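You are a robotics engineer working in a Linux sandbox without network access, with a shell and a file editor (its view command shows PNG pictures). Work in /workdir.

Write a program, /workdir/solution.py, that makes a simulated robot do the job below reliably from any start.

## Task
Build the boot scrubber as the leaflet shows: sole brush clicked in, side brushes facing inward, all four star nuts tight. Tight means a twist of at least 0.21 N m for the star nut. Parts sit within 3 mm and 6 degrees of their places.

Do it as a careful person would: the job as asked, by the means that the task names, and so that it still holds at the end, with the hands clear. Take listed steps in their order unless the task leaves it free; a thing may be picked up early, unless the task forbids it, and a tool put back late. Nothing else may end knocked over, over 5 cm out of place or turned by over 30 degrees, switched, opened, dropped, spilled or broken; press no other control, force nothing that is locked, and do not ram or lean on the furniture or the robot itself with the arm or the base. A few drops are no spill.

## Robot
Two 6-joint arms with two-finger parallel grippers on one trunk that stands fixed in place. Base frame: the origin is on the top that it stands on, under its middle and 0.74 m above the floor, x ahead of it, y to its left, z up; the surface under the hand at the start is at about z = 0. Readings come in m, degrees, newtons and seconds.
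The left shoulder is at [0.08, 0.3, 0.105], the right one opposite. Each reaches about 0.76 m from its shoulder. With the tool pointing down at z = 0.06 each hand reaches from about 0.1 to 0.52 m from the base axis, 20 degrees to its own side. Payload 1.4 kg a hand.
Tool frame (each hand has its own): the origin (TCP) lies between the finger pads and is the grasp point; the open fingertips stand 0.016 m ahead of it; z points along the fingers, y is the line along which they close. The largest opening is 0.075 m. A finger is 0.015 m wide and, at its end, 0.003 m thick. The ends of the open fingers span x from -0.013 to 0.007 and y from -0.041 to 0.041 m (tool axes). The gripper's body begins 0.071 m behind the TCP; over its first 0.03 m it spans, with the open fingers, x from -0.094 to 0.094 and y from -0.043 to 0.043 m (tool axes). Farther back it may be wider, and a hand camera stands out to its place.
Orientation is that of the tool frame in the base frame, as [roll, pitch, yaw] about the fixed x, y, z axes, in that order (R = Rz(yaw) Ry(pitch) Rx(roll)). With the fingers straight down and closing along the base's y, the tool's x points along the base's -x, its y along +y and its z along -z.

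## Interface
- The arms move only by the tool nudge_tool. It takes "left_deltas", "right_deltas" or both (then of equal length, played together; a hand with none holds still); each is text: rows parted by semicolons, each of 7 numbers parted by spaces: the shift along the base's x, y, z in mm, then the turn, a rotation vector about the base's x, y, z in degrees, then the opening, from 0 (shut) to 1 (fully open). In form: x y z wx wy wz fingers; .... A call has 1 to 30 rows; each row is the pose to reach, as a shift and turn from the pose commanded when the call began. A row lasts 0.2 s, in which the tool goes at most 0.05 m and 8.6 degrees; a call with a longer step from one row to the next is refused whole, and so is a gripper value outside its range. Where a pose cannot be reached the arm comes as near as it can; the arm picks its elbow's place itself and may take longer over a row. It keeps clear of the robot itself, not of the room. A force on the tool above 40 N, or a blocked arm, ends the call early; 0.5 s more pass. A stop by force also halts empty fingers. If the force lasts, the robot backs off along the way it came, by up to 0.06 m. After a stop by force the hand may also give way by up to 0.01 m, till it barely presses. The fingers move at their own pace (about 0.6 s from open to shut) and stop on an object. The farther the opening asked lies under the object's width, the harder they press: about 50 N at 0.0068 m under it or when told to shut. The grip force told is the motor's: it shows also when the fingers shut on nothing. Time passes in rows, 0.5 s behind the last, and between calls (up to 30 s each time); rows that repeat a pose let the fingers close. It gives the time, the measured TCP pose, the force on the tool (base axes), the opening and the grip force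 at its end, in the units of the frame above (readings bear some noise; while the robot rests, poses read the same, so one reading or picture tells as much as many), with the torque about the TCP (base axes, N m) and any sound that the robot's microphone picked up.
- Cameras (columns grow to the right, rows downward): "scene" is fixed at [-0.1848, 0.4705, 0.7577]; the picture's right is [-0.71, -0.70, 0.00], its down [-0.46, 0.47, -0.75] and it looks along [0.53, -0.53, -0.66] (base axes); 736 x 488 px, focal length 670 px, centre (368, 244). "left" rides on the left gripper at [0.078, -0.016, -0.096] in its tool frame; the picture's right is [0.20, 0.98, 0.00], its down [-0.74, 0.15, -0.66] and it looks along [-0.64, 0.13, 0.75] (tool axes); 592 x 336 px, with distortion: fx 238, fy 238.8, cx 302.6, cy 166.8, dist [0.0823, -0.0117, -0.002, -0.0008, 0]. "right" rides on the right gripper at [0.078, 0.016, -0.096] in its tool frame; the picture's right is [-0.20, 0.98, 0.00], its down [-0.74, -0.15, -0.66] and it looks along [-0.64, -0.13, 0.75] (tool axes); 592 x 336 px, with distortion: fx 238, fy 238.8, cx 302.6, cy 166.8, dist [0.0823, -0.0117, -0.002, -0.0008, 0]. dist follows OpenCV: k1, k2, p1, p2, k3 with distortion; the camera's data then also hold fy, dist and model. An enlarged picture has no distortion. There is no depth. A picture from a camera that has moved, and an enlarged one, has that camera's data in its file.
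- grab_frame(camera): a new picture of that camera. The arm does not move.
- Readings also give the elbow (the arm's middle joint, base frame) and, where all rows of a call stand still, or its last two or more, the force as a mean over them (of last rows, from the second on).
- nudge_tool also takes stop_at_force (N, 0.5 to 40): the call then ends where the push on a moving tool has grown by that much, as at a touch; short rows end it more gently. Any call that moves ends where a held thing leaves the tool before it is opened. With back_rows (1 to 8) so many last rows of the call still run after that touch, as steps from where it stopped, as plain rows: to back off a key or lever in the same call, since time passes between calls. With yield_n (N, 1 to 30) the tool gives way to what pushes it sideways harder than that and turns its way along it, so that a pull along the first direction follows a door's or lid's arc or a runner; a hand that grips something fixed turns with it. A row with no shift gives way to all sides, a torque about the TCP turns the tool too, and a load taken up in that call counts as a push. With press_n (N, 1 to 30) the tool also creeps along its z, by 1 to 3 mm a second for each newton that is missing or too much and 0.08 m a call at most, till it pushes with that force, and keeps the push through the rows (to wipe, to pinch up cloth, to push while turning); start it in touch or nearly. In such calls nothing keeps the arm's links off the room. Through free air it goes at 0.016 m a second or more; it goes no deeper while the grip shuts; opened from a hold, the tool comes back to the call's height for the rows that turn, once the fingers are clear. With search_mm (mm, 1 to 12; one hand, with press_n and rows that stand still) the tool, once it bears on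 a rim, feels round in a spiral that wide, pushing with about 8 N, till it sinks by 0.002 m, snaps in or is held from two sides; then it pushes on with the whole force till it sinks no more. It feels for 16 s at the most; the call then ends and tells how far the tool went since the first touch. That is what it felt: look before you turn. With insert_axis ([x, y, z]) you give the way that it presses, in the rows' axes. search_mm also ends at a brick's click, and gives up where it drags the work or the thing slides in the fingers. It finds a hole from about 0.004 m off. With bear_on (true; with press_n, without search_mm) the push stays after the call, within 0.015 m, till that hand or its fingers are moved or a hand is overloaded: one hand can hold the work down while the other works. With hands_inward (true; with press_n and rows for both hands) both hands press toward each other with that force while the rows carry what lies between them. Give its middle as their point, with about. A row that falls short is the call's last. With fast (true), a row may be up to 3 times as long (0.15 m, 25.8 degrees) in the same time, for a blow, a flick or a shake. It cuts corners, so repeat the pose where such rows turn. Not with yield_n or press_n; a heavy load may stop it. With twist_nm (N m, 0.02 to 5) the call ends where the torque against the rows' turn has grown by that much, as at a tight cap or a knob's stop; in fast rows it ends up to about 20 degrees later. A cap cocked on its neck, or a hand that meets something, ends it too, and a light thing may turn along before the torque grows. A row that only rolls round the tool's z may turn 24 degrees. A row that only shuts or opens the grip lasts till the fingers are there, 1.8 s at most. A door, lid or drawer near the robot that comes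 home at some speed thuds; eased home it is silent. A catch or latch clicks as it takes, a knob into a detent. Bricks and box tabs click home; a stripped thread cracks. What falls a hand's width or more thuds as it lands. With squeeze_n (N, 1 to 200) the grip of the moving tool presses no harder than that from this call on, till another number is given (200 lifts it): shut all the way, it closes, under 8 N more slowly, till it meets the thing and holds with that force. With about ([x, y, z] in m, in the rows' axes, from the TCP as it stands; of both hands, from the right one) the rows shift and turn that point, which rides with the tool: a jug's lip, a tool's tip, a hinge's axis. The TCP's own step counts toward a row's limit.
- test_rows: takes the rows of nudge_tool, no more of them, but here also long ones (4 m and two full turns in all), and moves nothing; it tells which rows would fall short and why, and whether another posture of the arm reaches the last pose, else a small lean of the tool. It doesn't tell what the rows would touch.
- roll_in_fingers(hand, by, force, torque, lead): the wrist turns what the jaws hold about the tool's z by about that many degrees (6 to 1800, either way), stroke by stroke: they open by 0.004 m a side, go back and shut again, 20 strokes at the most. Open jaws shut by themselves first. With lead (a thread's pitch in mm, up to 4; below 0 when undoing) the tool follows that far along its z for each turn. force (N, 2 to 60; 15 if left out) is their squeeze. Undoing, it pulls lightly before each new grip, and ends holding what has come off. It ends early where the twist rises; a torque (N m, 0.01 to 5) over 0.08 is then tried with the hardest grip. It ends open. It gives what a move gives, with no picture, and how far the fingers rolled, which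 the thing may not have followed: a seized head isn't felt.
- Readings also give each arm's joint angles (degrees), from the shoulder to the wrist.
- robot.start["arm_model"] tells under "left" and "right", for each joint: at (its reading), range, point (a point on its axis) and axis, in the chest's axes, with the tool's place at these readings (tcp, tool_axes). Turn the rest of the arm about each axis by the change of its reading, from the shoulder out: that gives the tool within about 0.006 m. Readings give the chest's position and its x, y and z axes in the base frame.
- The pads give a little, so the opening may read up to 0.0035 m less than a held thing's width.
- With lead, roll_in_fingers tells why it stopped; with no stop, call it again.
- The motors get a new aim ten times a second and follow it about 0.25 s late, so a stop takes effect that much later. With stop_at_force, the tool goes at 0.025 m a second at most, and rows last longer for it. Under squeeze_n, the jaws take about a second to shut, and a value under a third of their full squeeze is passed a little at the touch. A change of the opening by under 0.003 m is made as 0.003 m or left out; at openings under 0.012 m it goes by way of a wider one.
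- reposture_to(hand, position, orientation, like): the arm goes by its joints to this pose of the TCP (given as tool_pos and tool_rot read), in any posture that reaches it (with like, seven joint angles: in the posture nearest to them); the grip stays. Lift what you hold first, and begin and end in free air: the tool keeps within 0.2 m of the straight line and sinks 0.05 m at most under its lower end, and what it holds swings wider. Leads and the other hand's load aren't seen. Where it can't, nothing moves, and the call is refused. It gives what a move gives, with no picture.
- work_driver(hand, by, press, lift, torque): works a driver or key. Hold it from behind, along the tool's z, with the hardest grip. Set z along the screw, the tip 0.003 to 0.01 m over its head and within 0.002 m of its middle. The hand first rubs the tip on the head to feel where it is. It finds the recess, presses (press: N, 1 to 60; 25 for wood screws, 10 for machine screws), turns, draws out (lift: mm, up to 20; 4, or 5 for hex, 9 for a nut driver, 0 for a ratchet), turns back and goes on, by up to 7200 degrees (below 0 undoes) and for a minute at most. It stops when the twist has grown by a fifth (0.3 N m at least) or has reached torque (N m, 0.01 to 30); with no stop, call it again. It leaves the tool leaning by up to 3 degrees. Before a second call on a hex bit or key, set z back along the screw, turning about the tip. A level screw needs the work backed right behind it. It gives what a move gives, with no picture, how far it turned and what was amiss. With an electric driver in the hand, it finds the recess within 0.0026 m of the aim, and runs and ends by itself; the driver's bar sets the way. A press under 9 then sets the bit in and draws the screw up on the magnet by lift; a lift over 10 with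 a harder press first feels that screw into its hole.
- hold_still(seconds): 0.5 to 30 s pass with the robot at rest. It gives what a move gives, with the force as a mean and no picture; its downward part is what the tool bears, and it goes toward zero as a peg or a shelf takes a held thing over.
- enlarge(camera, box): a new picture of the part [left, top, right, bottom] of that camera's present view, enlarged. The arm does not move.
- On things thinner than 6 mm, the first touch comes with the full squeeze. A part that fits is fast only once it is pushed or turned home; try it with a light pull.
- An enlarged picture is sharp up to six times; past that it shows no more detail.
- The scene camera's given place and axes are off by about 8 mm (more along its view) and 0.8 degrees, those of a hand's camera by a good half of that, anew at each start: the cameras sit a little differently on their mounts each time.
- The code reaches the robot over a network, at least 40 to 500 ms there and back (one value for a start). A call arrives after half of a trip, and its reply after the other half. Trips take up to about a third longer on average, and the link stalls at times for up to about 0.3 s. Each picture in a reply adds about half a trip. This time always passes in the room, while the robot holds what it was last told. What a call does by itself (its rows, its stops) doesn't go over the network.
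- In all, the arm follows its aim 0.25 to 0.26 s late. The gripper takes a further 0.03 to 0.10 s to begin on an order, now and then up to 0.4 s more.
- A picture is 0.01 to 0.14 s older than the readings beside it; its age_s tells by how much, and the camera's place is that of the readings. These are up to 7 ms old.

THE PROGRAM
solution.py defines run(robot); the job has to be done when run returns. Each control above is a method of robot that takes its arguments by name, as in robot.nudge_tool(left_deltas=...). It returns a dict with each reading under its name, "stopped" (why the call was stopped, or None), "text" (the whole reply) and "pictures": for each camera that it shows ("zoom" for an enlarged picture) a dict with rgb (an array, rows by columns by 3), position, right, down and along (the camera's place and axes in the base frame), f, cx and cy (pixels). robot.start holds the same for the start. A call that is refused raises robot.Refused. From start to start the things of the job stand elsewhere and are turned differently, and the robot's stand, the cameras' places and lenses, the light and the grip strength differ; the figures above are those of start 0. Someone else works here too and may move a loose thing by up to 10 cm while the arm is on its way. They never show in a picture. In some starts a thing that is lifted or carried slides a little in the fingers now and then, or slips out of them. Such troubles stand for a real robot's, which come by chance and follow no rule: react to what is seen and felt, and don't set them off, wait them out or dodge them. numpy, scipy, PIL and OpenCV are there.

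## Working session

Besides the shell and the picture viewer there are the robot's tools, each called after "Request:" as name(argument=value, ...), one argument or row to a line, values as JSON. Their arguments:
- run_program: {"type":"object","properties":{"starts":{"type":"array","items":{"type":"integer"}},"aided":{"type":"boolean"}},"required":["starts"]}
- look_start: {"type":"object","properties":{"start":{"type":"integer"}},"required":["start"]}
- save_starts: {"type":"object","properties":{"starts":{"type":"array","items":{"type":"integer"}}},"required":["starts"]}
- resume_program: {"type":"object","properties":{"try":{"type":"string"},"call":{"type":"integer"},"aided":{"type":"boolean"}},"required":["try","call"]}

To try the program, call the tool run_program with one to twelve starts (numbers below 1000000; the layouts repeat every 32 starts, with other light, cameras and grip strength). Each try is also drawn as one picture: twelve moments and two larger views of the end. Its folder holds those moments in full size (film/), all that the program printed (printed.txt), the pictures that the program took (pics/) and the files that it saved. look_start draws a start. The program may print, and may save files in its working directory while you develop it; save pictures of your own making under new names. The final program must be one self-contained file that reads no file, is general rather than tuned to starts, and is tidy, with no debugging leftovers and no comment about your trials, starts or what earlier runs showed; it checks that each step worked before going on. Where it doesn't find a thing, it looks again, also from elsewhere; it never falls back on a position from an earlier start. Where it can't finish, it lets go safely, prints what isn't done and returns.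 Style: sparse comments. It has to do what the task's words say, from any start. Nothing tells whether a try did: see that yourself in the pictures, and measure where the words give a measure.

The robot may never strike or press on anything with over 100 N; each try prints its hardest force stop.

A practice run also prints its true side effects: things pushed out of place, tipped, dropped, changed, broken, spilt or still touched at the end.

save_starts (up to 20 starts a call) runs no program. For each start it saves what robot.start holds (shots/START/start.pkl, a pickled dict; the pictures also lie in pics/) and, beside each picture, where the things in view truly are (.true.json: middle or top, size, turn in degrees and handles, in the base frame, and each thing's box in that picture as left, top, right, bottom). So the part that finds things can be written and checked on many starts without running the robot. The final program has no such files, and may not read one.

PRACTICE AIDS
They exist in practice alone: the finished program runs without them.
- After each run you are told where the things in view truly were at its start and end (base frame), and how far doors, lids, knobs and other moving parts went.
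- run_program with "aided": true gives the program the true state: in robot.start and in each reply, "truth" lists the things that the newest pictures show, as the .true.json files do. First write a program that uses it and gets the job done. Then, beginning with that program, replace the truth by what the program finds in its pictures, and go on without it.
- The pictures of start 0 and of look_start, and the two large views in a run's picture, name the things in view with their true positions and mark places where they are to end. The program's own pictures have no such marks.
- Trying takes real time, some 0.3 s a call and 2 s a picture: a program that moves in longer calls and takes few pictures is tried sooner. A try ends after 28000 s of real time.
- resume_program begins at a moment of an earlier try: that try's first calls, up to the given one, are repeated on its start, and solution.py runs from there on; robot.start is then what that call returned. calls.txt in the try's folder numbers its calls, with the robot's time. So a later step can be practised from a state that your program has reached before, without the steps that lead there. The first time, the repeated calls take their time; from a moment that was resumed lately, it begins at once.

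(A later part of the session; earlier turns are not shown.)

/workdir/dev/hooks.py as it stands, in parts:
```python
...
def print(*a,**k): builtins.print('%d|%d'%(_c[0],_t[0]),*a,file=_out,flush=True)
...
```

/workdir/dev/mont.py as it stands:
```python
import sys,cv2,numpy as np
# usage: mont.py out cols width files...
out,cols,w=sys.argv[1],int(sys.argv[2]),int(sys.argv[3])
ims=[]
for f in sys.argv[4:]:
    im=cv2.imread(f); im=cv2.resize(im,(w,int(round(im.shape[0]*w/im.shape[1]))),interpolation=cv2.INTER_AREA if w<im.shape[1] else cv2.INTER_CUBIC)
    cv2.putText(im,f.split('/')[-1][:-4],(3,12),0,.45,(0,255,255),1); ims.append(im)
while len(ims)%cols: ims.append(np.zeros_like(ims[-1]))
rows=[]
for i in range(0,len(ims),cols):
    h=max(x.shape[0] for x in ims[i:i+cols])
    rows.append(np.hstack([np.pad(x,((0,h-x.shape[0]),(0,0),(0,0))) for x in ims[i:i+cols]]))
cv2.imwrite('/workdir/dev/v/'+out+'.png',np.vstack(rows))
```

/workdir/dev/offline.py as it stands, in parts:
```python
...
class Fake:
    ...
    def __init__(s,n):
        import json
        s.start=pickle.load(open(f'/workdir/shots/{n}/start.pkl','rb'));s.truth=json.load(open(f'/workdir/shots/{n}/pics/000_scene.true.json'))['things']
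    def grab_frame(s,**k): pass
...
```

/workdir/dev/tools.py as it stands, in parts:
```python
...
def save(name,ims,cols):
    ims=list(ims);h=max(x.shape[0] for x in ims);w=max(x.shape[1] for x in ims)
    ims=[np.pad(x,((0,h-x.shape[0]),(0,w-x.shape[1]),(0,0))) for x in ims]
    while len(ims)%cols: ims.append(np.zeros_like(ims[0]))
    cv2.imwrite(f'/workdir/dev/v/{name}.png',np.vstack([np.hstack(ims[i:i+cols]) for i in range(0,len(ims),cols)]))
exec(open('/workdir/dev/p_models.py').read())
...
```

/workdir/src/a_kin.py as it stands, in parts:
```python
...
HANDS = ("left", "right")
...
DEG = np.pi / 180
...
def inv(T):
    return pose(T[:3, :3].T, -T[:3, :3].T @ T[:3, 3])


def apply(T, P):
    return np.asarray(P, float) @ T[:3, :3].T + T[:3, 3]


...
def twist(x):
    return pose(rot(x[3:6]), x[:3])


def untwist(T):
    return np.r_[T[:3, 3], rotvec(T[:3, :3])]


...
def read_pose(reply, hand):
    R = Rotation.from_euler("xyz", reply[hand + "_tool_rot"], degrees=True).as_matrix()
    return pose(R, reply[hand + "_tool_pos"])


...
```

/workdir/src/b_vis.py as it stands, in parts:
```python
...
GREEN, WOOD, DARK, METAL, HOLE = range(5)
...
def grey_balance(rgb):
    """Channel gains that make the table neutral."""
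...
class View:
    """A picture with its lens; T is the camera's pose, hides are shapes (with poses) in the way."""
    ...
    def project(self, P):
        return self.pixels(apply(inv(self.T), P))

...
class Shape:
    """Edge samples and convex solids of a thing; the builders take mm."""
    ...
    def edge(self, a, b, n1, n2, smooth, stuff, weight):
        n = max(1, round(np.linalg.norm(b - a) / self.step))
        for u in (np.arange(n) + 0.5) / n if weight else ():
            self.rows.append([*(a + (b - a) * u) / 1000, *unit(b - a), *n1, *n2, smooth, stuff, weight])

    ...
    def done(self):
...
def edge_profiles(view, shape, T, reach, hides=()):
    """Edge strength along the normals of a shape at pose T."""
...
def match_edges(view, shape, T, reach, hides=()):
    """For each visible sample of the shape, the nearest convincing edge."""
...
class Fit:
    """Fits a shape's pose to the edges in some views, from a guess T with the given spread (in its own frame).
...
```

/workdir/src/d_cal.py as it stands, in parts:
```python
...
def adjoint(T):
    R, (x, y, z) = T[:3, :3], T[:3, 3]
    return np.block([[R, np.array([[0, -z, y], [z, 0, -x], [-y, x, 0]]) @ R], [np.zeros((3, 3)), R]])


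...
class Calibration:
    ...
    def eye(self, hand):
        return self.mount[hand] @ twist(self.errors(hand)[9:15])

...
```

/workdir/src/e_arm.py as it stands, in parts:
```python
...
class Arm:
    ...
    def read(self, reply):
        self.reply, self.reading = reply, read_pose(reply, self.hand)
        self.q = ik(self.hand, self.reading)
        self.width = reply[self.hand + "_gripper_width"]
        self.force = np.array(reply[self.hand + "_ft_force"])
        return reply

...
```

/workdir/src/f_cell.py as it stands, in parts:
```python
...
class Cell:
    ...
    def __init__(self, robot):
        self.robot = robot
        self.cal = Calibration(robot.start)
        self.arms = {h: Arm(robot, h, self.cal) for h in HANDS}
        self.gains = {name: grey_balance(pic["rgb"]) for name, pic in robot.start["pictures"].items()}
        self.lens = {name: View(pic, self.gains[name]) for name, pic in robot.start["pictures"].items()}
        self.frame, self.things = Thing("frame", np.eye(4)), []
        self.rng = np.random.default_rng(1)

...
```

```bash
cd /workdir && sed -n '/plan side/,$p' runs/016_start1/out.txt | cut -c1-200 | head -70; ls runs/016_start1/o | tail -22
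```

```text
242|505 plan side brush [320. 395.  22.] (np.float64(1.8), 'left', 'lean 20', 0.075) cpu 0.0
244|513   grip left at [301.3  354.9   79.34] err [-3.65  1.26  3.07] dq [ 0.88 -0.59 -0.24  0.94 -0.81  0.95] F [1.3 0.2 0.3] M [-0.05, 0.02, -0.01] w 74.9
245|513  thing side brush sup 0.85 176 x [-4.75 -0.5  -1.11  0.09 -0.02  0.05] sd [0.26 0.72 0.62]
247|520   settle left at [319.97 379.37  68.14] err [ 0.52 -0.11 -1.51] dq [ 0.05  0.28  0.07 -0.25 -0.18  0.14] F [-1.5  0.  -0.5] M [0.04, 0.0, -0.01] w 74.9
248|524   glide left at [324.32 393.49  26.66] err [-0.34 -0.4  -0.68] dq [-0.28  0.12  0.05  0.06  0.42 -0.3 ] F [-0.8 -0.2  0.5] M [0.01, 0.06, 0.04] w 74.9
249|526   grip left at [324.33 393.62  25.59] err [-0.33 -0.27 -1.75] dq [-0.13  0.11  0.32 -0.37  0.17 -0.01] F [ 0.4 -0.7  1.6] M [0.15, 0.01, -0.05] w 51.5
250|528   glide left at [323.49 393.51  54.78] err [-1.18 -0.38 -0.57] dq [-0.14 -0.11  0.24  0.02  0.24 -0.05] F [-0.6 -0.5 -2.5] M [0.06, 0.0, 0.01] w 51.5
253|541   settle left at [229.02 -23.46 153.6 ] err [ 0.74  0.44 -0.1 ] dq [ 0.16  0.09 -0.11  0.12 -0.04 -0.03] F [ 0.3 -0.7 -1.5] M [0.02, 0.04, 0.0] w 51.5
254|541  frame left sup 0.67 81 x [-0.89  0.19  0.31  0.05  0.07  0.07] sd [0.51 0.63 0.32] 
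254|541  held sup 0.32 140 x [ 0.76  0.31 -0.76  0.29  0.05 -0.1 ] sd [0.45 1.8  0.57 0.56 0.56 0.19]
255|545   settle left at [227.58 -23.71 154.13] err [-0.61  0.53 -0.54] dq [-0.01 -0.03  0.14  0.06 -0.08  0.04] F [-0.3  1.2 -1.4] M [-0.01, 0.01, -0.01] w 51.5
256|545  frame left sup 0.68 80 x [-0.44  0.24  0.2   0.04  0.04  0.02] sd [0.49 0.61 0.32] 
256|545  held sup 0.31 140 x [ 0.86 -0.66  0.43 -0.86  0.09  0.03] sd [0.46 1.76 0.69 0.74 0.56 0.21]
257|549   settle left at [227.97 -23.2  153.1 ] err [-0.09  0.7  -0.34] dq [ 0.15 -0.1   0.19 -0.02 -0.26  0.13] F [-1.6  1.8 -2.2] M [-0.01, 0.02, 0.02] w 51.5
258|549  frame left sup 0.67 79 x [ 0.08  0.22  0.02  0.03 -0.   -0.01] sd [0.47 0.63 0.32] 
258|549  held sup 0.33 140 x [ 0.75  0.29 -0.79  0.27  0.05 -0.09] sd [0.45 1.8  0.6  0.6  0.56 0.2 ]
259|553   settle left at [227.69 -24.3  153.04] err [-0.26  0.11 -1.48] dq [ 0.02  0.25 -0.02  0.13 -0.1  -0.01] F [-0.3  0.  -1.8] M [0.01, 0.01, 0.01] w 51.5
260|553  frame left sup 0.70 80 x [-0.06  0.43  0.14  0.05  0.02 -0.03] sd [0.47 0.6  0.32] 
260|553  held sup 0.33 139 x [ 0.68  0.27 -1.19  0.26  0.04 -0.1 ] sd [0.45 1.79 0.61 0.6  0.56 0.2 ]
261|556   glide left at [227.28 -25.29 151.76] err [-0.82 -0.67 18.74] dq [-0.1  -1.68 -1.84  1.26 -0.07 -0.26] F [ 0.1 -1.   8.9] M [0.27, 0.13, -0.04] w 51.5
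262|556 ENTER side brush 0 depth -8.8
263|561   wiggle left at [227.9  -26.77 151.55] err [-0.2  -2.16 18.53] dq [-0.02 -1.31 -2.23  1.31 -0.36 -0.09] F [ 0.2 -0.4  7. ] M [0.27, 0.12, 0.03] w 51.5
263|561 WIGGLE side brush 0 depth -8.5
264|565   wiggle left at [230.33 -33.21 151.93] err [ 2.23 -8.6  18.91] dq [ 0.04 -1.52 -1.68 -0.87 -0.77 -0.37] F [ 0.8 -0.6  6.1] M [-0.29, 0.09, -0.04] w 51.5
264|565 WIGGLE side brush 0 depth -8.9
265|568   glide left at [226.8  -26.15 155.9 ] err [-1.3  -1.54  0.89] dq [ 0.07 -0.09 -0.02 -0.2  -0.74 -0.26] F [ 0.1  1.3 -2.1] M [-0.04, 0.03, -0.03] w 51.5
268|576   settle left at [229.2  -24.56 155.09] err [ 1.11 -0.16  0.2 ] dq [ 0.11  0.18 -0.27  0.11  0.07 -0.04] F [-0.3  0.2 -0.3] M [0.03, -0.01, 0.06] w 51.5
269|576  frame left sup 0.72 78 x [ 0.11  0.11 -0.03  0.01 -0.01 -0.  ] sd [0.46 0.58 0.32] 
269|576  held sup 0.36 136 x [ 0.09 -2.48 -1.03 -2.16 -0.05  0.43] sd [0.52 0.76 0.55 0.37 0.56 0.31]
272|586   settle left at [229.95 -24.97 155.66] err [ 1.32 -2.1   0.85] dq [ 0.03 -0.26  0.25 -0.85  0.   -0.07] F [-0.8 -0.2 -2.9] M [-0.03, -0.05, 0.05] w 51.5
273|586  frame left sup 0.69 83 x [-0.19  0.15  0.11  0.03  0.02  0.02] sd [0.45 0.59 0.32] 
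273|586  held sup 0.37 137 x [ 0.1  -1.35 -3.26 -0.48 -0.09  0.45] sd [0.49 0.81 0.72 0.62 0.56 0.27]
276|597   settle left at [227.38 -22.24 157.35] err [-1.47  1.01  0.28] dq [-0.   -0.04 -0.06  0.42 -0.29  0.1 ] F [-0.2  1.6 -2.8] M [-0.05, -0.04, 0.01] w 51.5
277|597  frame left sup 0.69 80 x [-0.26 -0.14  0.05  0.    0.02  0.05] sd [0.45 0.55 0.31] 
277|597  held sup 0.35 136 x [ 0.07 -1.72 -2.87 -1.01 -0.09  0.4 ] sd [0.5  1.07 1.05 0.99 0.56 0.29]
280|607   settle left at [229.7  -24.22 157.2 ] err [ 0.7  -1.18  0.57] dq [ 0.09  0.2  -0.36  0.02 -0.18  0.  ] F [ 0.4 -1.9  0.3] M [-0.05, 0.01, -0.02] w 51.5
281|607  frame left sup 0.68 81 x [-0.28 -0.02  0.1   0.01  0.02  0.04] sd [0.44 0.55 0.31] 
281|607  held sup 0.34 135 x [ 0.01 -1.69 -3.09 -1.11 -0.1   0.34] sd [0.5  1.06 1.08 1.01 0.56 0.29]
282|611   glide left at [230.26 -23.16 140.61] err [1.13 0.07 5.72] dq [ 0.09 -0.85 -0.1  -0.15  0.12  0.12] F [ 0.6 -0.8 -0.7] M [0.02, -0.02, -0.01] w 51.5
283|611 ENTER side brush 1 depth 4.3
284|615   wiggle left at [230.18 -24.1  134.87] err [ 1.06 -0.87 -0.02] dq [ 0.03 -0.1   0.18 -0.46  0.07  0.16] F [ 0.8 -0.9 -1.4] M [0.02, 0.0, -0.03] w 51.5
284|615 WIGGLE side brush 1 depth 10.0
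285|618   glide left at [231.18 -23.85 116.54] err [ 2.05 -0.61  2.64] dq [ 0.14  0.14 -0.75  0.41  0.17  0.2 ] F [ 0.6 -0.3  0. ] M [-0.13, 0.07, 0.03] w 51.5
286|620   glide left at [231.3  -24.55  91.58] err [ 2.17 -1.32  8.69] dq [ 0.13 -0.2  -1.67  1.35  0.11  0.14] F [ 0.5 -0.1  2.8] M [-0.17, 0.07, -0.04] w 51.5
287|622   push 5 left at [231.42 -24.06  90.45] err [ 2.29 -0.82  7.55] dq [ 0.22 -0.54 -0.94  0.66  0.03  0.18] F [-1.   0.   4.9] M [-0.26, 0.14, -0.02] w 51.5
288|624   push 0 left at [230.91 -24.46  90.79] err [ 1.78 -1.22  7.89] dq [ 0.16 -0.67 -0.82  0.5  -0.08  0.2 ] F [ 0.3 -1.   1.5] M [0.07, 0.05, 0.01] w 51.5
289|625   grip left at [230.59 -24.66  90.79] err [ 1.46 -1.43  7.89] dq [ 0.07 -0.71 -0.77  0.44  0.01  0.19] F [ 0.2 -0.5  0.4] M [0.0, 0.05, 0.01] w 63.6
290|627   glide left at [228.36  -9.21 112.04] err [-0.56  2.63 -3.96] dq [ 0.06  0.1   0.68 -0.09  0.21 -0.22] F [ 1.4 -1.3  0.3] M [0.0, 0.04, 0.01] w 63.6
292|627 TRUTH frame [0.306, -0.008, 0.058] -179.0 [(array([82.34, 14.12, 76.  ]), 180.0, 2, [0.053, 0.099])]
292|627 plan side brush [ 230. -283.   22.] (np.float64(2.4), 'right', 'lean 30', 0.075) cpu 0.0
295|638   grip right at [ 184.77 -257.25   67.88] err [0.37 1.5  0.06] dq [-0.19  0.28 -0.16 -0.21  0.53 -0.23] F [ 0.5 -0.1  1.2] M [-0.01, 0.04, -0.04] w 74.9
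296|638  thing side brush sup 0.90 207 x [ 1.38 -3.3  -0.3  -0.    0.04 -0.11] sd [0.34 0.88 0.48]
297|643   settle right at [ 213.47 -273.44   66.97] err [-0.26 -0.75 -0.05] dq [ 0.13  0.12 -0.04  0.17 -0.35  0.15] F [-0.9 -0.4 -1.8] M [0.01, 0.0, 0.0] w 74.9
298|646   glide right at [ 232.9  -283.39   27.9 ] err [-0.66 -0.07 -0.16] dq [ 0.35  0.29 -0.14  0.33 -0.41  0.39] F [-0.7  0.5  0.1] M [-0.04, 0.02, -0.04] w 74.9
299|648   grip right at [ 232.91 -283.08   27.58] err [-0.66  0.23 -0.48] dq [ 0.39  0.43 -0.16  0.29 -0.36  0.45] F [-1.2 -0.6  1.1] M [-0.04, -0.09, -0.05] w 51.5
300|650   glide right at [ 233.41 -284.19   55.54] err [-0.16 -0.88 -0.52] dq [-0.1  -0.11  0.19 -0.16 -0.12 -0.27] F [-0.1  0.2 -1.6] M [0.0, 0.01, 0.01] w 51.5
301|652    ! stopped stopped in row 6 (right hand): the held thing left the tool; the commanded pose is now the measured one
301|652 Traceback (most recent call last):
  File "solution.py", line 1235, in run
    try: work(Job(robot))
         ~~~~^^^^^^^^^^^^
  File "solution.py", line 1258, in work
    F=job.line_up(arm,place);G=F@place@inv(arm.in_hand);e=ENTRY[kind]
  File "solution.py", line 1147, in line_up
    self.travel(arm, F @ above @ inv(arm.in_hand))
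    ~~~~~~~~~~~^^^^^^^^^^^^^^^^^^^^^^^^^^^^^^^^^^^
  File "solution.py", line 938, in travel
    arm.sweep(path)
    ~~~~~~~~~^^^^^^
  File "solution.py", line 794, in sweep
227_frame.jpg
228_held.jpg
231_frame.jpg
232_held.jpg
245_sidebrush.jpg
254_frame.jpg
254_held.jpg
256_frame.jpg
256_held.jpg
258_frame.jpg
258_held.jpg
260_frame.jpg
260_held.jpg
269_frame.jpg
269_held.jpg
273_frame.jpg
273_held.jpg
277_frame.jpg
277_held.jpg
281_frame.jpg
281_held.jpg
296_sidebrush.jpg
```

```bash
cd /workdir && python3 dev/mont.py a 2 800 runs/016_start2/o/067_scraperbar.jpg runs/016_start2/o/115_held.jpg runs/016_start2/o/115_frame.jpg runs/016_start2/pics/$(ls runs/016_start2/pics | grep left.png | tail -1) runs/016_start1/o/260_held.jpg runs/016_start1/o/281_held.jpg
```

```text
(no output)
```

View /workdir/dev/v/a.png

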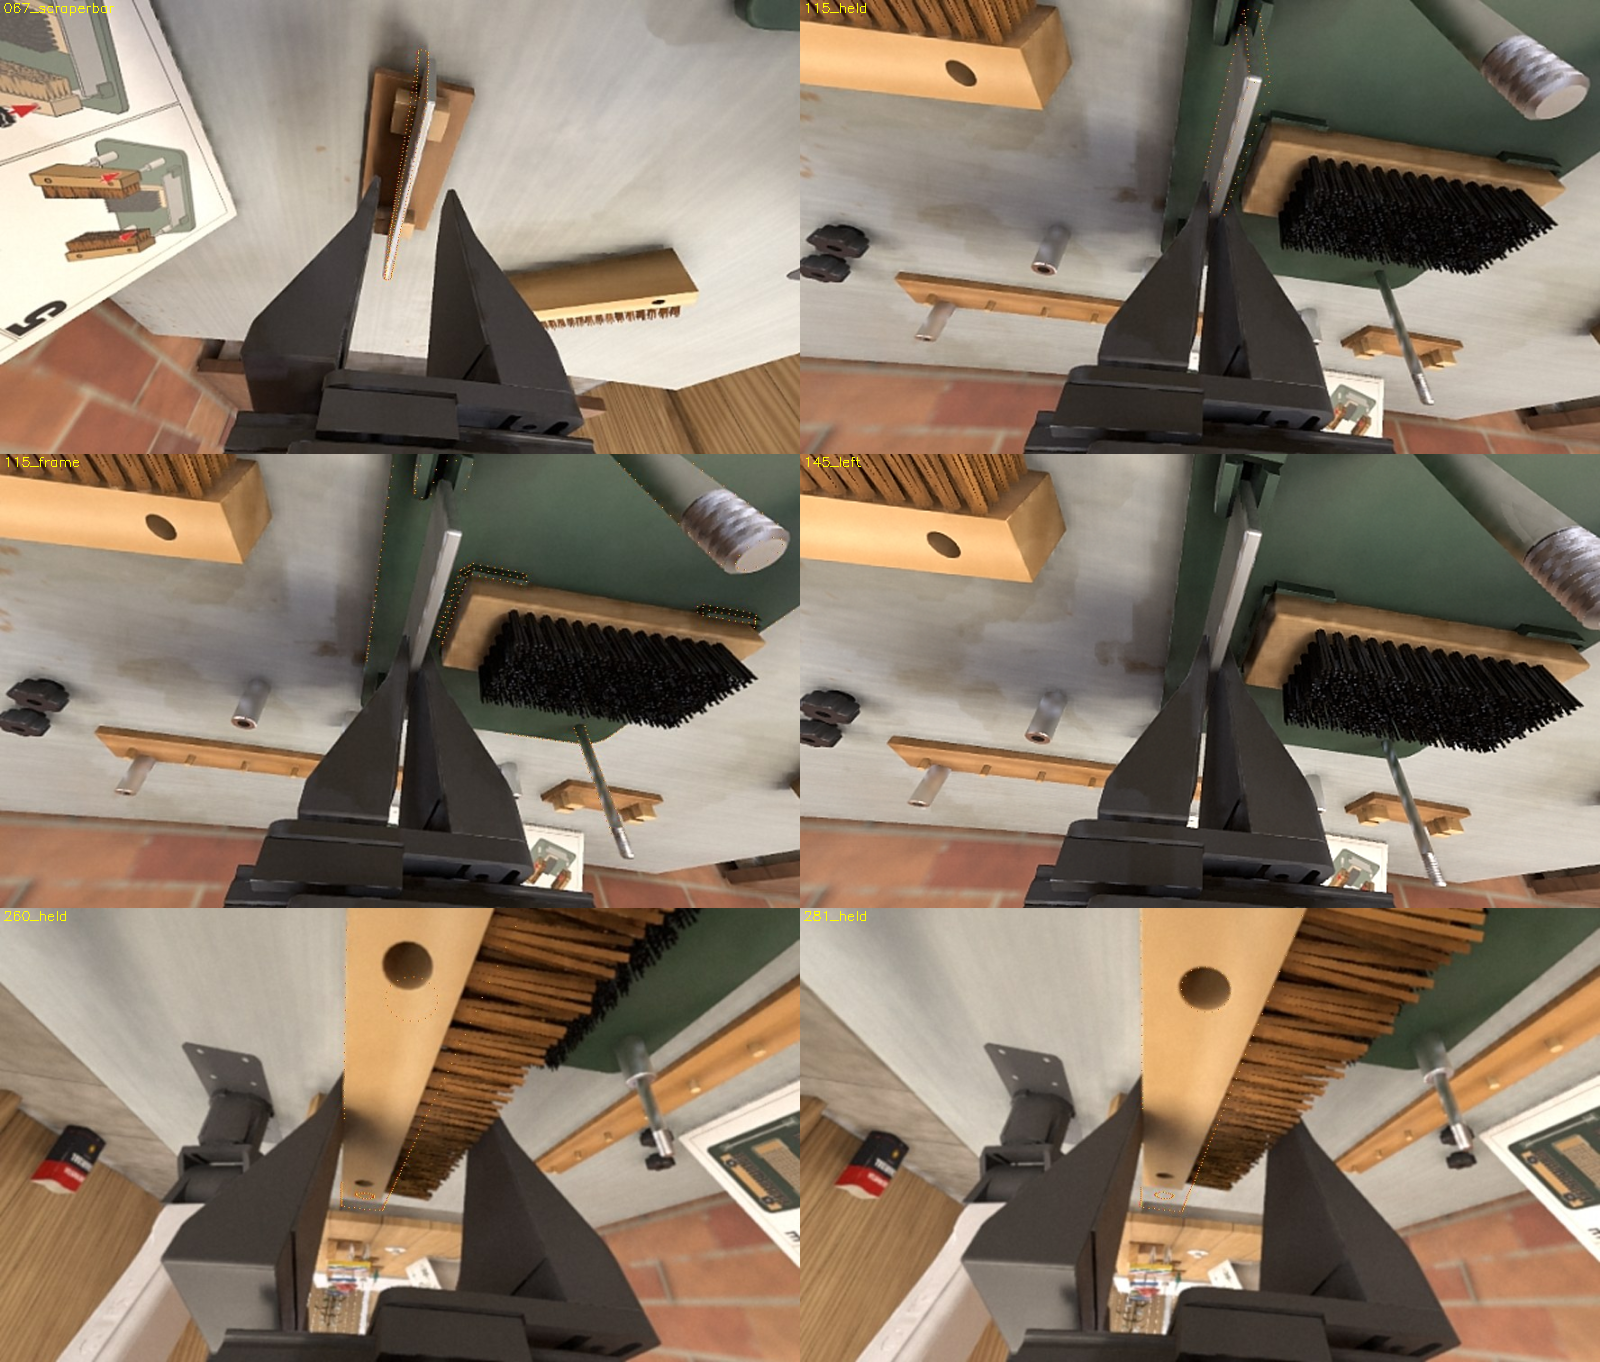

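```bash
cd /workdir && python3 - <<'E'
import cv2,numpy as np,glob
def g(f,box,s,gamma=.55):
    im=cv2.imread(f)[box[1]:box[3],box[0]:box[2]];im=(255*(im/255.)**gamma).astype(np.uint8);return cv2.resize(im,None,fx=s,fy=s,interpolation=cv2.INTER_CUBIC)
a=g('shots/3/pics/000_left.png',(130,110,490,336),2.2);b=g('shots/5/pics/000_right.png',(110,110,470,336),2.2)
c=g('runs/016_start2/pics/145_left.png',(200,0,440,150),3.3,.8);d=g(sorted(glob.glob('runs/015_start1/pics/*right.png'))[-1],(110,110,470,336),2.2)
h=min(x.shape[0] for x in(a,b,c,d));w=min(x.shape[1] for x in(a,b,c,d))
cv2.imwrite('dev/v/a.png',np.vstack([np.hstack([a[:h,:w],b[:h,:w]]),np.hstack([c[:h,:w],d[:h,:w]])]))
E
```

```text
(no output)
```

View /workdir/dev/v/a.png

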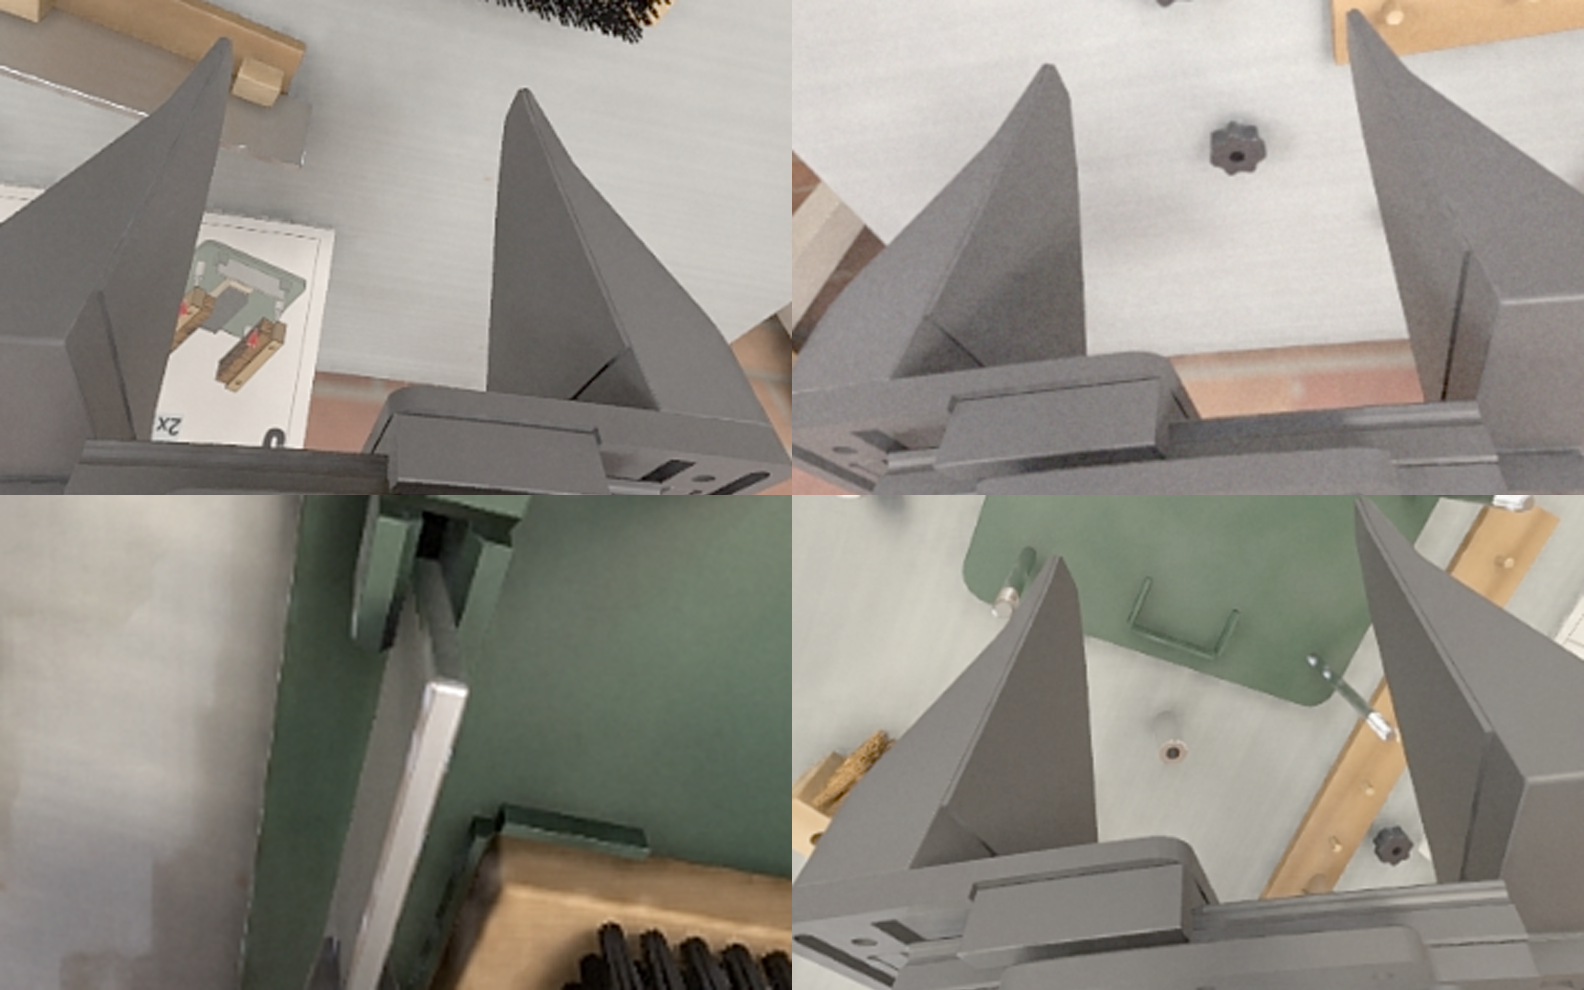

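```bash
cd /workdir && cat > dev/lib.py <<'E'
import json,glob,pickle,os,sys,time
for _f in sorted(glob.glob('/workdir/src/*.py')): exec(compile(open(_f).read(),_f,'exec'))
np.set_printoptions(precision=2,suppress=True,linewidth=200)
def v6(T): x=untwist(T);return np.r_[x[:3]*1000,x[3:]/DEG]
def loadpic(f):
    p=json.load(open(f[:-4]+'.json'));p['rgb']=cv2.imread(f)[:,:,::-1].copy();return p
def start_of(n): return pickle.load(open(f'/workdir/shots/{n}/start.pkl','rb'))
def truth_of(n): return json.load(open(f'/workdir/shots/{n%32}/pics/000_scene.true.json'))['things']
def draw(view,items,scale=1.5,im=None,colour=(0,0,255)):
    if im is None: im=cv2.resize(view.rgb[:,:,::-1],None,fx=scale,fy=scale,interpolation=cv2.INTER_CUBIC)
    for shape,T,*h in items:
        e=edge_profiles(view,shape,T,3,h[0] if h else ())
        for u in ([] if e is None else e['uv']):
            u=np.round((u+.5)*scale-.5).astype(int);im[u[1]:u[1]+2,u[0]:u[0]+2]=colour
    return im
def save(name,ims,cols):
    ims=list(ims);h=max(x.shape[0] for x in ims);w=max(x.shape[1] for x in ims)
    ims=[np.pad(x,((0,h-x.shape[0]),(0,w-x.shape[1]),(0,0))) for x in ims]
    while len(ims)%cols: ims.append(np.zeros_like(ims[0]))
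    cv2.imwrite(f'/workdir/dev/v/{name}.png',np.vstack([np.hstack(ims[i:i+cols]) for i in range(0,len(ims),cols)]))
E
cat > dev/fing.py <<'E'
exec(open('/workdir/dev/lib.py').read())
A0=np.array([[5,3,15],[5,4.5,8],[5,6.5,1],[5,9,-6],[5,13,-14],[5,17,-22],[5,21,-32],[5,25,-42.]])
B0=np.array([[4,0,16],[-9,0,16],[-14,0,9],[-20,0,1],[-28,0,-9],[-38,0,-18],[-48,0,-26.]])
def lines(p):
    A=A0.copy();B=B0.copy();A[:,0]+=p[0]+p[1]*A0[:,2]/30;A[:,1]+=p[2:10];B[0,2]+=p[10];B[1,2]+=p[11];B[1:,0]+=p[12:18];return A,B
def shape(p,w):
    A,B=lines(p);s=Shape(1.0)
    for sd in(-1,1):
        for L,d in((A,1),(B,-1)):
            L0=(A0 if d>0 else B0)
            for a,b,a0,b0 in zip(L,L[1:],L0,L0[1:]):
                a,b=(a+[0,w/2,0])*[1,sd,1],(b+[0,w/2,0])*[1,sd,1]
                if sd*d<0: a,b=b,a
                s.step=np.linalg.norm(b-a)/round(np.linalg.norm(b0-a0)/1.5)
                s.edge(a,b,np.array([.6,0,-.8]),np.zeros(3),0,HOLE,1)
    s.hulls=[np.array([[0,0,0.],[0,0,.001]])];return s.done()
views=[]
for n in range(32):
    st=start_of(n)
    for h in HANDS:
        v=View(st['pictures'][h],grey_balance(st['pictures'][h]['rgb']));v.T=inv(read_pose(st,h))@v.T;v.w=st[h+'_gripper_width']*1000;v.h=h;views.append(v)
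print(np.mean([v6(v.T) for v in views[::2]],0),np.std([v6(v.T) for v in views[::2]],0),np.mean([v6(v.T) for v in views[1::2]],0),np.std([v.w for v in views]))
p=np.zeros(18);X=np.zeros((64,6));sp=np.r_[[.003]*3,[.5*DEG]*3]
def Tof(v,x): return v.T@twist(-x)@inv(v.T)
for it,reach in enumerate((14,10,7,5,4,3,3,3,3)):
    N=18+6*64;H=np.diag(np.r_[np.full(18,1/9.),np.tile(sp**-2,64)]);g=H@np.r_[p,X.ravel()];rs=[]
    S=shape(p,74.9);Sd=[shape(p+d*.01,74.9).P for d in np.eye(18)]
    for k,v in enumerate(views):
        T=Tof(v,X[k]);e=edge_profiles(v,S,T,reach);m=match_edges(v,S,T,reach);i=e['i']
        f=lambda P,T:((v.project(apply(T,P))-m['uv'])*m['out']).sum(1)
        r=f(S.P[i],T);J=np.c_[np.array([(f(P[i],T)-r)/.01 for P in Sd]).T,np.array([(f(S.P[i],Tof(v,X[k]+d*1e-5))-r)/1e-5 for d in np.eye(6)]).T]
        sc=max(.3*reach,.8);w=m['worth']/(1+(r/sc)**2)**2/(1.5*sc)**2;ix=np.r_[:18,18+6*k:24+6*k]
        H[np.ix_(ix,ix)]+=(J.T*w)@J;g[ix]+=(J.T*w)@r;rs.append(np.median(np.abs(r)+(m['worth']<.1)*9))
    d=-np.linalg.solve(H,g);p+=d[:18];X+=d[18:].reshape(-1,6);print(it,np.median(rs),np.max(rs))
print(*lines(p));Y=X*np.r_[[1000]*3,[57.3]*3];print(Y[::2].mean(0),Y[1::2].mean(0),Y.std(0));print(np.round(rs,2))
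pickle.dump((p,X),open('/tmp/fing.pkl','wb'))
S=shape(p,74.9);save('a',[draw(views[k],[(S,Tof(views[k],X[k]))],2)[200:,220:1000] for k in(0,3,int(np.argmax(rs)),11)],2)
E
time python3 dev/fing.py
```

```text
[ 77.97 -16.21 -96.19 -34.36 -27.96  74.7 ] [0.82 0.7  0.39 0.07 0.07 0.06] [ 78.42  16.31 -97.35 -29.5  -36.24  96.82] 0.07261843774139125
0 14.511739784750123 22.53861372159017
1 17.28057167947945 18.566299289351342
2 15.499999999921597 15.594341158803562
3 13.499999999947931 13.957589060013456
4 12.499999999961634 13.045770400158908
5 11.499999999974685 12.1918917372408
6 11.499999999976515 12.155378185176437
7 11.499999999975016 12.237632602422782
8 11.499999999973715 12.229015625963127
[[  4.64   3.6   15.  ]
 [  4.73   2.1    8.  ]
 [  4.82   5.88   1.  ]
 [  4.92   9.09  -6.  ]
 [  5.03  12.4  -14.  ]
 [  5.13  17.7  -22.  ]
 [  5.27  22.02 -32.  ]
 [  5.4   25.01 -42.  ]] [[  4.     0.    12.49]
 [ -8.69   0.    15.95]
 [-11.22   0.     9.  ]
 [-19.81   0.     1.  ]
 [-29.88   0.    -9.  ]
 [-39.31   0.   -18.  ]
 [-47.48   0.   -26.  ]]
[-0.02 -0.24 -0.07  0.01  0.   -0.01] [-0.05  0.2   0.1  -0.01 -0.    0.01] [0.92 0.66 0.71 0.04 0.07 0.05]
[11.5  11.5  11.5  11.99 11.5  11.5  11.5  11.5  11.5  11.5  12.23 11.55 11.5  11.5  11.5  11.5  11.99 11.5  11.56 11.5  11.84 11.5  11.5  11.5  11.57 11.5  11.93 11.5  11.5  11.5  11.5  11.71 11.5
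 11.5  11.68 11.5  11.5  11.5  11.5  11.5  11.5  11.5  11.5  11.5  11.58 11.5  11.5  11.5  11.5  11.5  11.5  11.5  11.5  11.5  11.5  11.5  11.5  11.5  11.5  11.5  11.5  11.5  11.5  11.5 ]
real	0m4.156s
user	0m3.824s
sys	0m0.439s
```

View /workdir/dev/v/a.png

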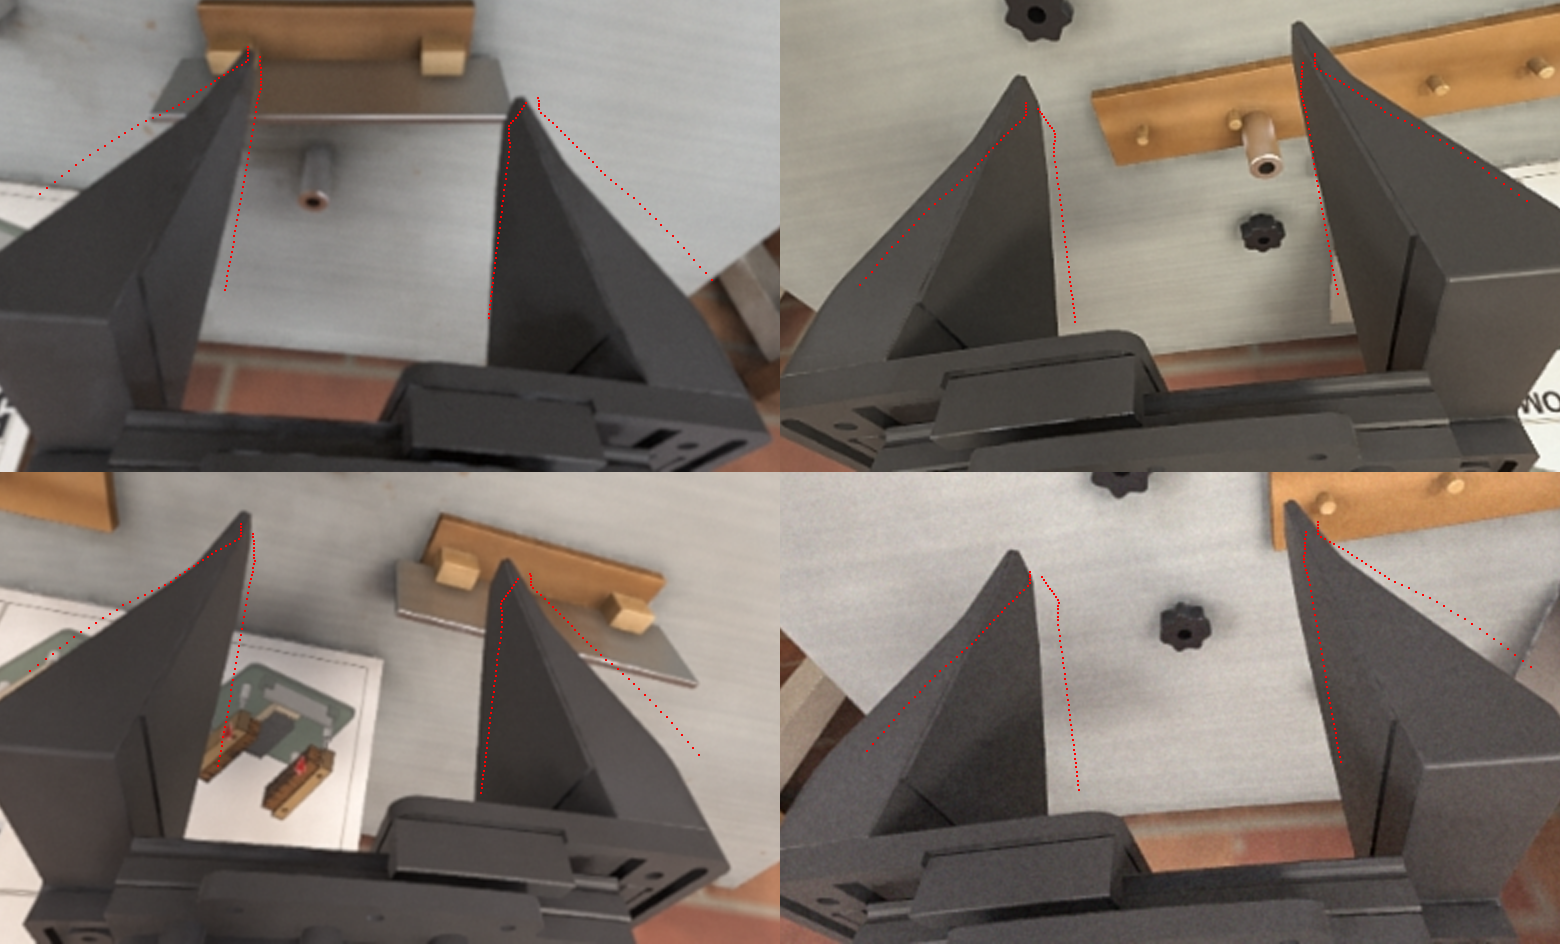

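```bash
cd /workdir && sed -i 's/if sd\*d<0: a,b=b,a/if sd*d>0: a,b=b,a/; s/(14,10,7,5,4,3,3,3,3)/(22,16,10,7,5,4,3,3,3,3)/' dev/fing.py && python3 dev/fing.py
```

```text
[ 77.97 -16.21 -96.19 -34.36 -27.96  74.7 ] [0.82 0.7  0.39 0.07 0.07 0.06] [ 78.42  16.31 -97.35 -29.5  -36.24  96.82] 0.07261843774139125
0 4.719279665456385 12.618726909016182
1 1.9812333910723587 7.597768157640634
2 0.7839181125075244 6.269565075561122
3 0.2983784601055368 6.2972382157176225
4 0.18154933675904927 11.988551594288964
5 0.14339057728495497 12.499999999946208
6 0.11976090259711955 11.49999999996875
7 0.10282898694141804 11.499999999968317
8 0.10281194560109477 11.49999999996827
9 0.10304708219932908 11.499999999972111
[[  6.39   1.91  15.  ]
 [  6.67   3.2    8.  ]
 [  6.96   4.2    1.  ]
 [  7.24   5.21  -6.  ]
 [  7.56   6.48 -14.  ]
 [  7.89   9.44 -22.  ]
 [  8.29  13.19 -32.  ]
 [  8.7   16.94 -42.  ]] [[  4.     0.    15.33]
 [ -4.87   0.    15.17]
 [-10.55   0.     9.  ]
 [-17.49   0.     1.  ]
 [-24.26   0.    -9.  ]
 [-30.18   0.   -18.  ]
 [-35.78   0.   -26.  ]]
[ 0.16  0.13  0.14  0.04 -0.11 -0.29] [0.23 0.07 1.36 0.08 0.08 0.38] [2.32 2.04 4.9  0.23 0.21 0.43]
[ 0.15  0.11  0.12  0.08  0.09  0.08  0.09  0.09  0.12  0.13  0.09  0.1   0.14  0.12  0.11  0.08  0.09  0.08  0.09  0.07  0.08  0.07  0.5   0.1   0.09  0.08  0.09  0.08  0.1   0.09  0.33  0.1   0.16
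  0.1   0.11  0.34  0.42  0.08  0.09  0.27  0.11  0.09  0.11  0.09  0.12  0.11  0.11  0.55  0.11  0.1   1.5   0.1   0.09  0.08 11.5   0.13  0.14  0.08  0.14  0.25  0.13  0.07  0.1   0.14]
```

View /workdir/dev/v/a.png

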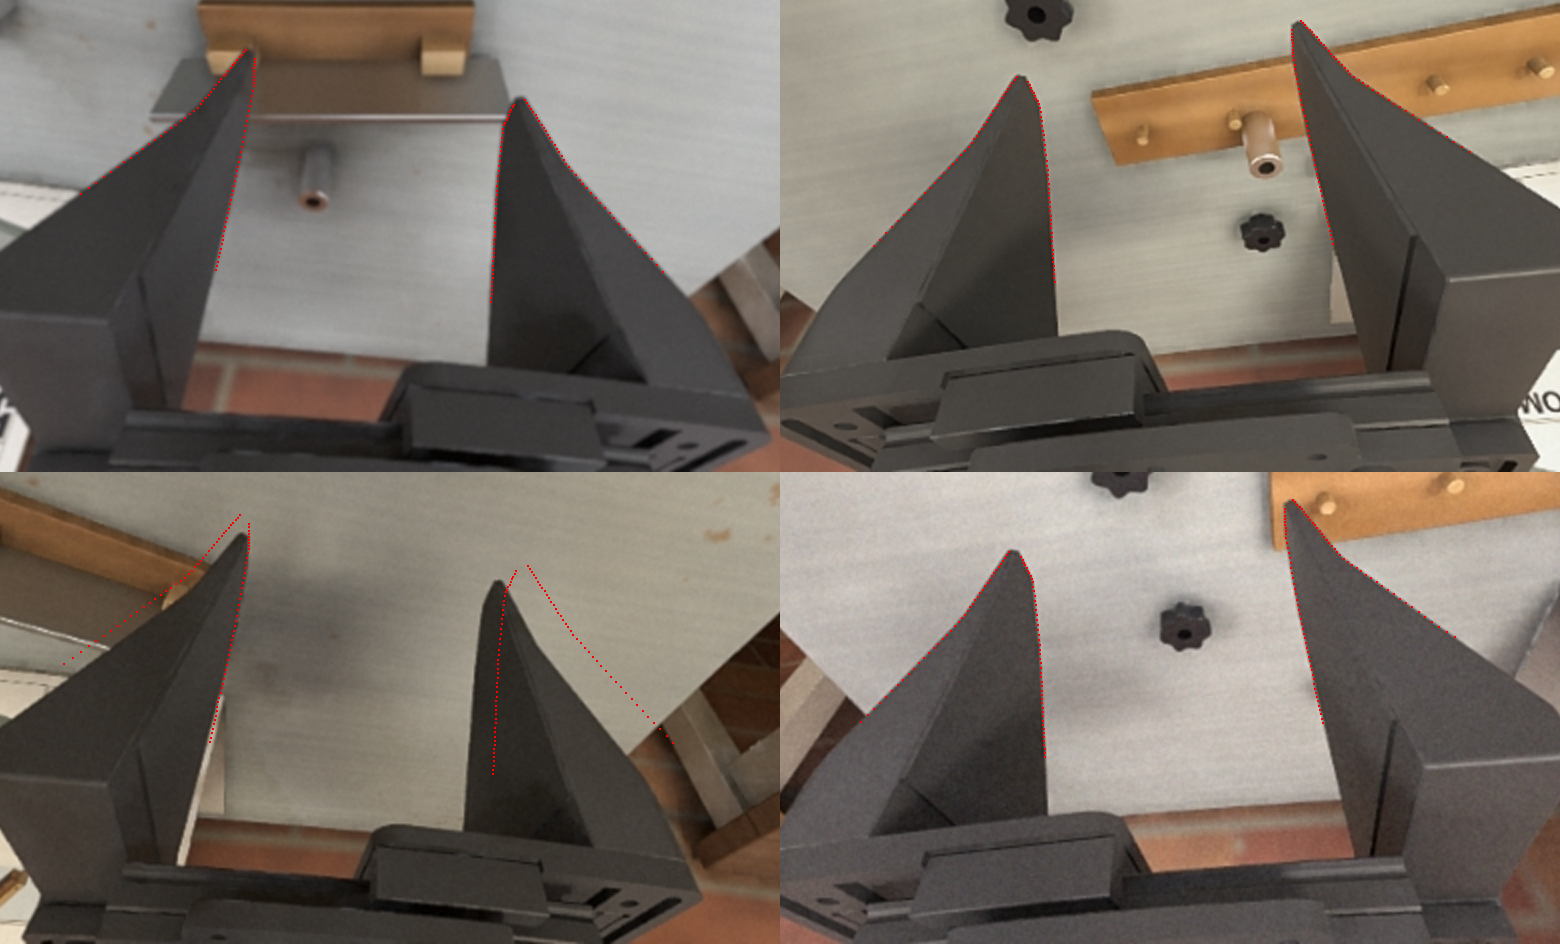

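```bash
cd /workdir && python3 - <<'E'
s=open('dev/fing.py').read()
a=s.index('A0=');b=s.index('def shape')
s=s[:a]+'''A0=np.array([[6.4,1.95,15],[6.96,4.25,1],[7.56,6.48,-14],[8.7,16.94,-42.]])
B0=np.array([[4,0,15.33],[-4.87,0,15.17],[-17.49,0,1],[-35.78,0,-26.]])
def lines(p):
    A=A0.copy();B=B0.copy();A[:,0]+=p[0]+p[1]*A0[:,2]/30;A[:,1]+=p[2:6];B[0,2]+=p[10];B[1,2]+=p[11];B[1:,0]+=p[12:15];return A,B
'''+s[b:]
s=s.replace("sp=np.r_[[.003]*3,[.5*DEG]*3]","sp=np.r_[.0023,.0023,.005,[.35*DEG]*3]")
s=s.replace("for it,reach in enumerate((22,16,10,7,5,4,3,3,3,3)):","""S=shape(p,74.9);sup=[]
for k,v in enumerate(views):
    A=adjoint(v.T);cov=A@np.diag(sp**2)@A.T
    fits=[Fit([v],S,np.eye(4),cov,[.008,.005,.003,.002,.001,.001],start=A@np.r_[0,0,d,0,0,0]) for d in(0,-.008,.008)]
    f=max(fits,key=lambda f:f.support);sup.append([f.support for f in fits]);X[k]=-untwist(inv(v.T)@f.T@v.T)
print(np.array(sup).T, np.sqrt(np.diag(f.cov))*1000)
for it,reach in enumerate((3,3,3,3)):""")
open('dev/fing.py','w').write(s)
E
python3 dev/fing.py
```

```text
[ 77.97 -16.21 -96.19 -34.36 -27.96  74.7 ] [0.82 0.7  0.39 0.07 0.07 0.06] [ 78.42  16.31 -97.35 -29.5  -36.24  96.82] 0.07261843774139125
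[[0.91 0.87 0.93 0.91 0.92 0.92 0.88 0.91 0.88 0.89 0.92 0.92 0.91 0.9  0.92 0.93 0.92 0.92 0.92 0.92 0.91 0.88 0.54 0.9  0.93 0.87 0.93 0.91 0.83 0.91 0.85 0.93 0.88 0.91 0.92 0.92 0.47 0.93 0.93
  0.53 0.91 0.89 0.92 0.93 0.88 0.87 0.92 0.48 0.93 0.93 0.86 0.87 0.9  0.92 0.87 0.9  0.84 0.93 0.89 0.61 0.91 0.9  0.93 0.87]
 [0.91 0.87 0.93 0.91 0.92 0.92 0.88 0.91 0.88 0.89 0.92 0.92 0.91 0.9  0.92 0.93 0.92 0.92 0.92 0.92 0.91 0.88 0.54 0.9  0.93 0.87 0.93 0.91 0.83 0.91 0.85 0.93 0.88 0.91 0.92 0.92 0.93 0.93 0.93
  0.93 0.91 0.89 0.92 0.93 0.88 0.87 0.92 0.93 0.93 0.93 0.86 0.87 0.9  0.92 0.87 0.9  0.84 0.93 0.89 0.61 0.91 0.9  0.93 0.87]
 [0.91 0.87 0.93 0.91 0.92 0.92 0.88 0.91 0.88 0.89 0.92 0.92 0.91 0.9  0.92 0.93 0.92 0.92 0.53 0.92 0.91 0.88 0.87 0.9  0.93 0.5  0.93 0.91 0.83 0.91 0.85 0.93 0.88 0.91 0.92 0.92 0.48 0.93 0.93
  0.54 0.91 0.89 0.92 0.93 0.56 0.86 0.92 0.48 0.93 0.93 0.86 0.87 0.9  0.92 0.87 0.9  0.84 0.93 0.89 0.61 0.91 0.48 0.93 0.49]] [0.22 0.16 0.46 3.28 4.98 5.08]
0 0.11980864032951001 0.27945290505552584
1 0.11018046364055482 0.268811330195167
2 0.10875494219241266 0.2668310850818597
3 0.10984022542751123 0.28097894787357514
[[  6.67   1.94  15.  ]
 [  7.08   4.29   1.  ]
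 [  7.51   6.64 -14.  ]
 [  8.35  17.46 -42.  ]] [[  4.     0.    14.59]
 [ -4.55   0.    14.45]
 [-16.65   0.     1.  ]
 [-34.96   0.   -26.  ]]
[ 0.24  0.01 -1.07  0.03 -0.06 -0.23] [0.04 0.07 1.32 0.05 0.04 0.25] [2.53 2.1  6.11 0.16 0.17 0.34]
[0.15 0.11 0.12 0.13 0.11 0.07 0.13 0.1  0.14 0.15 0.09 0.12 0.14 0.17 0.12 0.09 0.09 0.12 0.11 0.09 0.1  0.07 0.12 0.11 0.1  0.09 0.09 0.11 0.13 0.15 0.13 0.11 0.15 0.09 0.13 0.12 0.1  0.08 0.09
 0.09 0.11 0.1  0.1  0.1  0.13 0.1  0.11 0.1  0.11 0.11 0.15 0.1  0.1  0.08 0.15 0.14 0.16 0.09 0.14 0.28 0.14 0.09 0.09 0.14]
```

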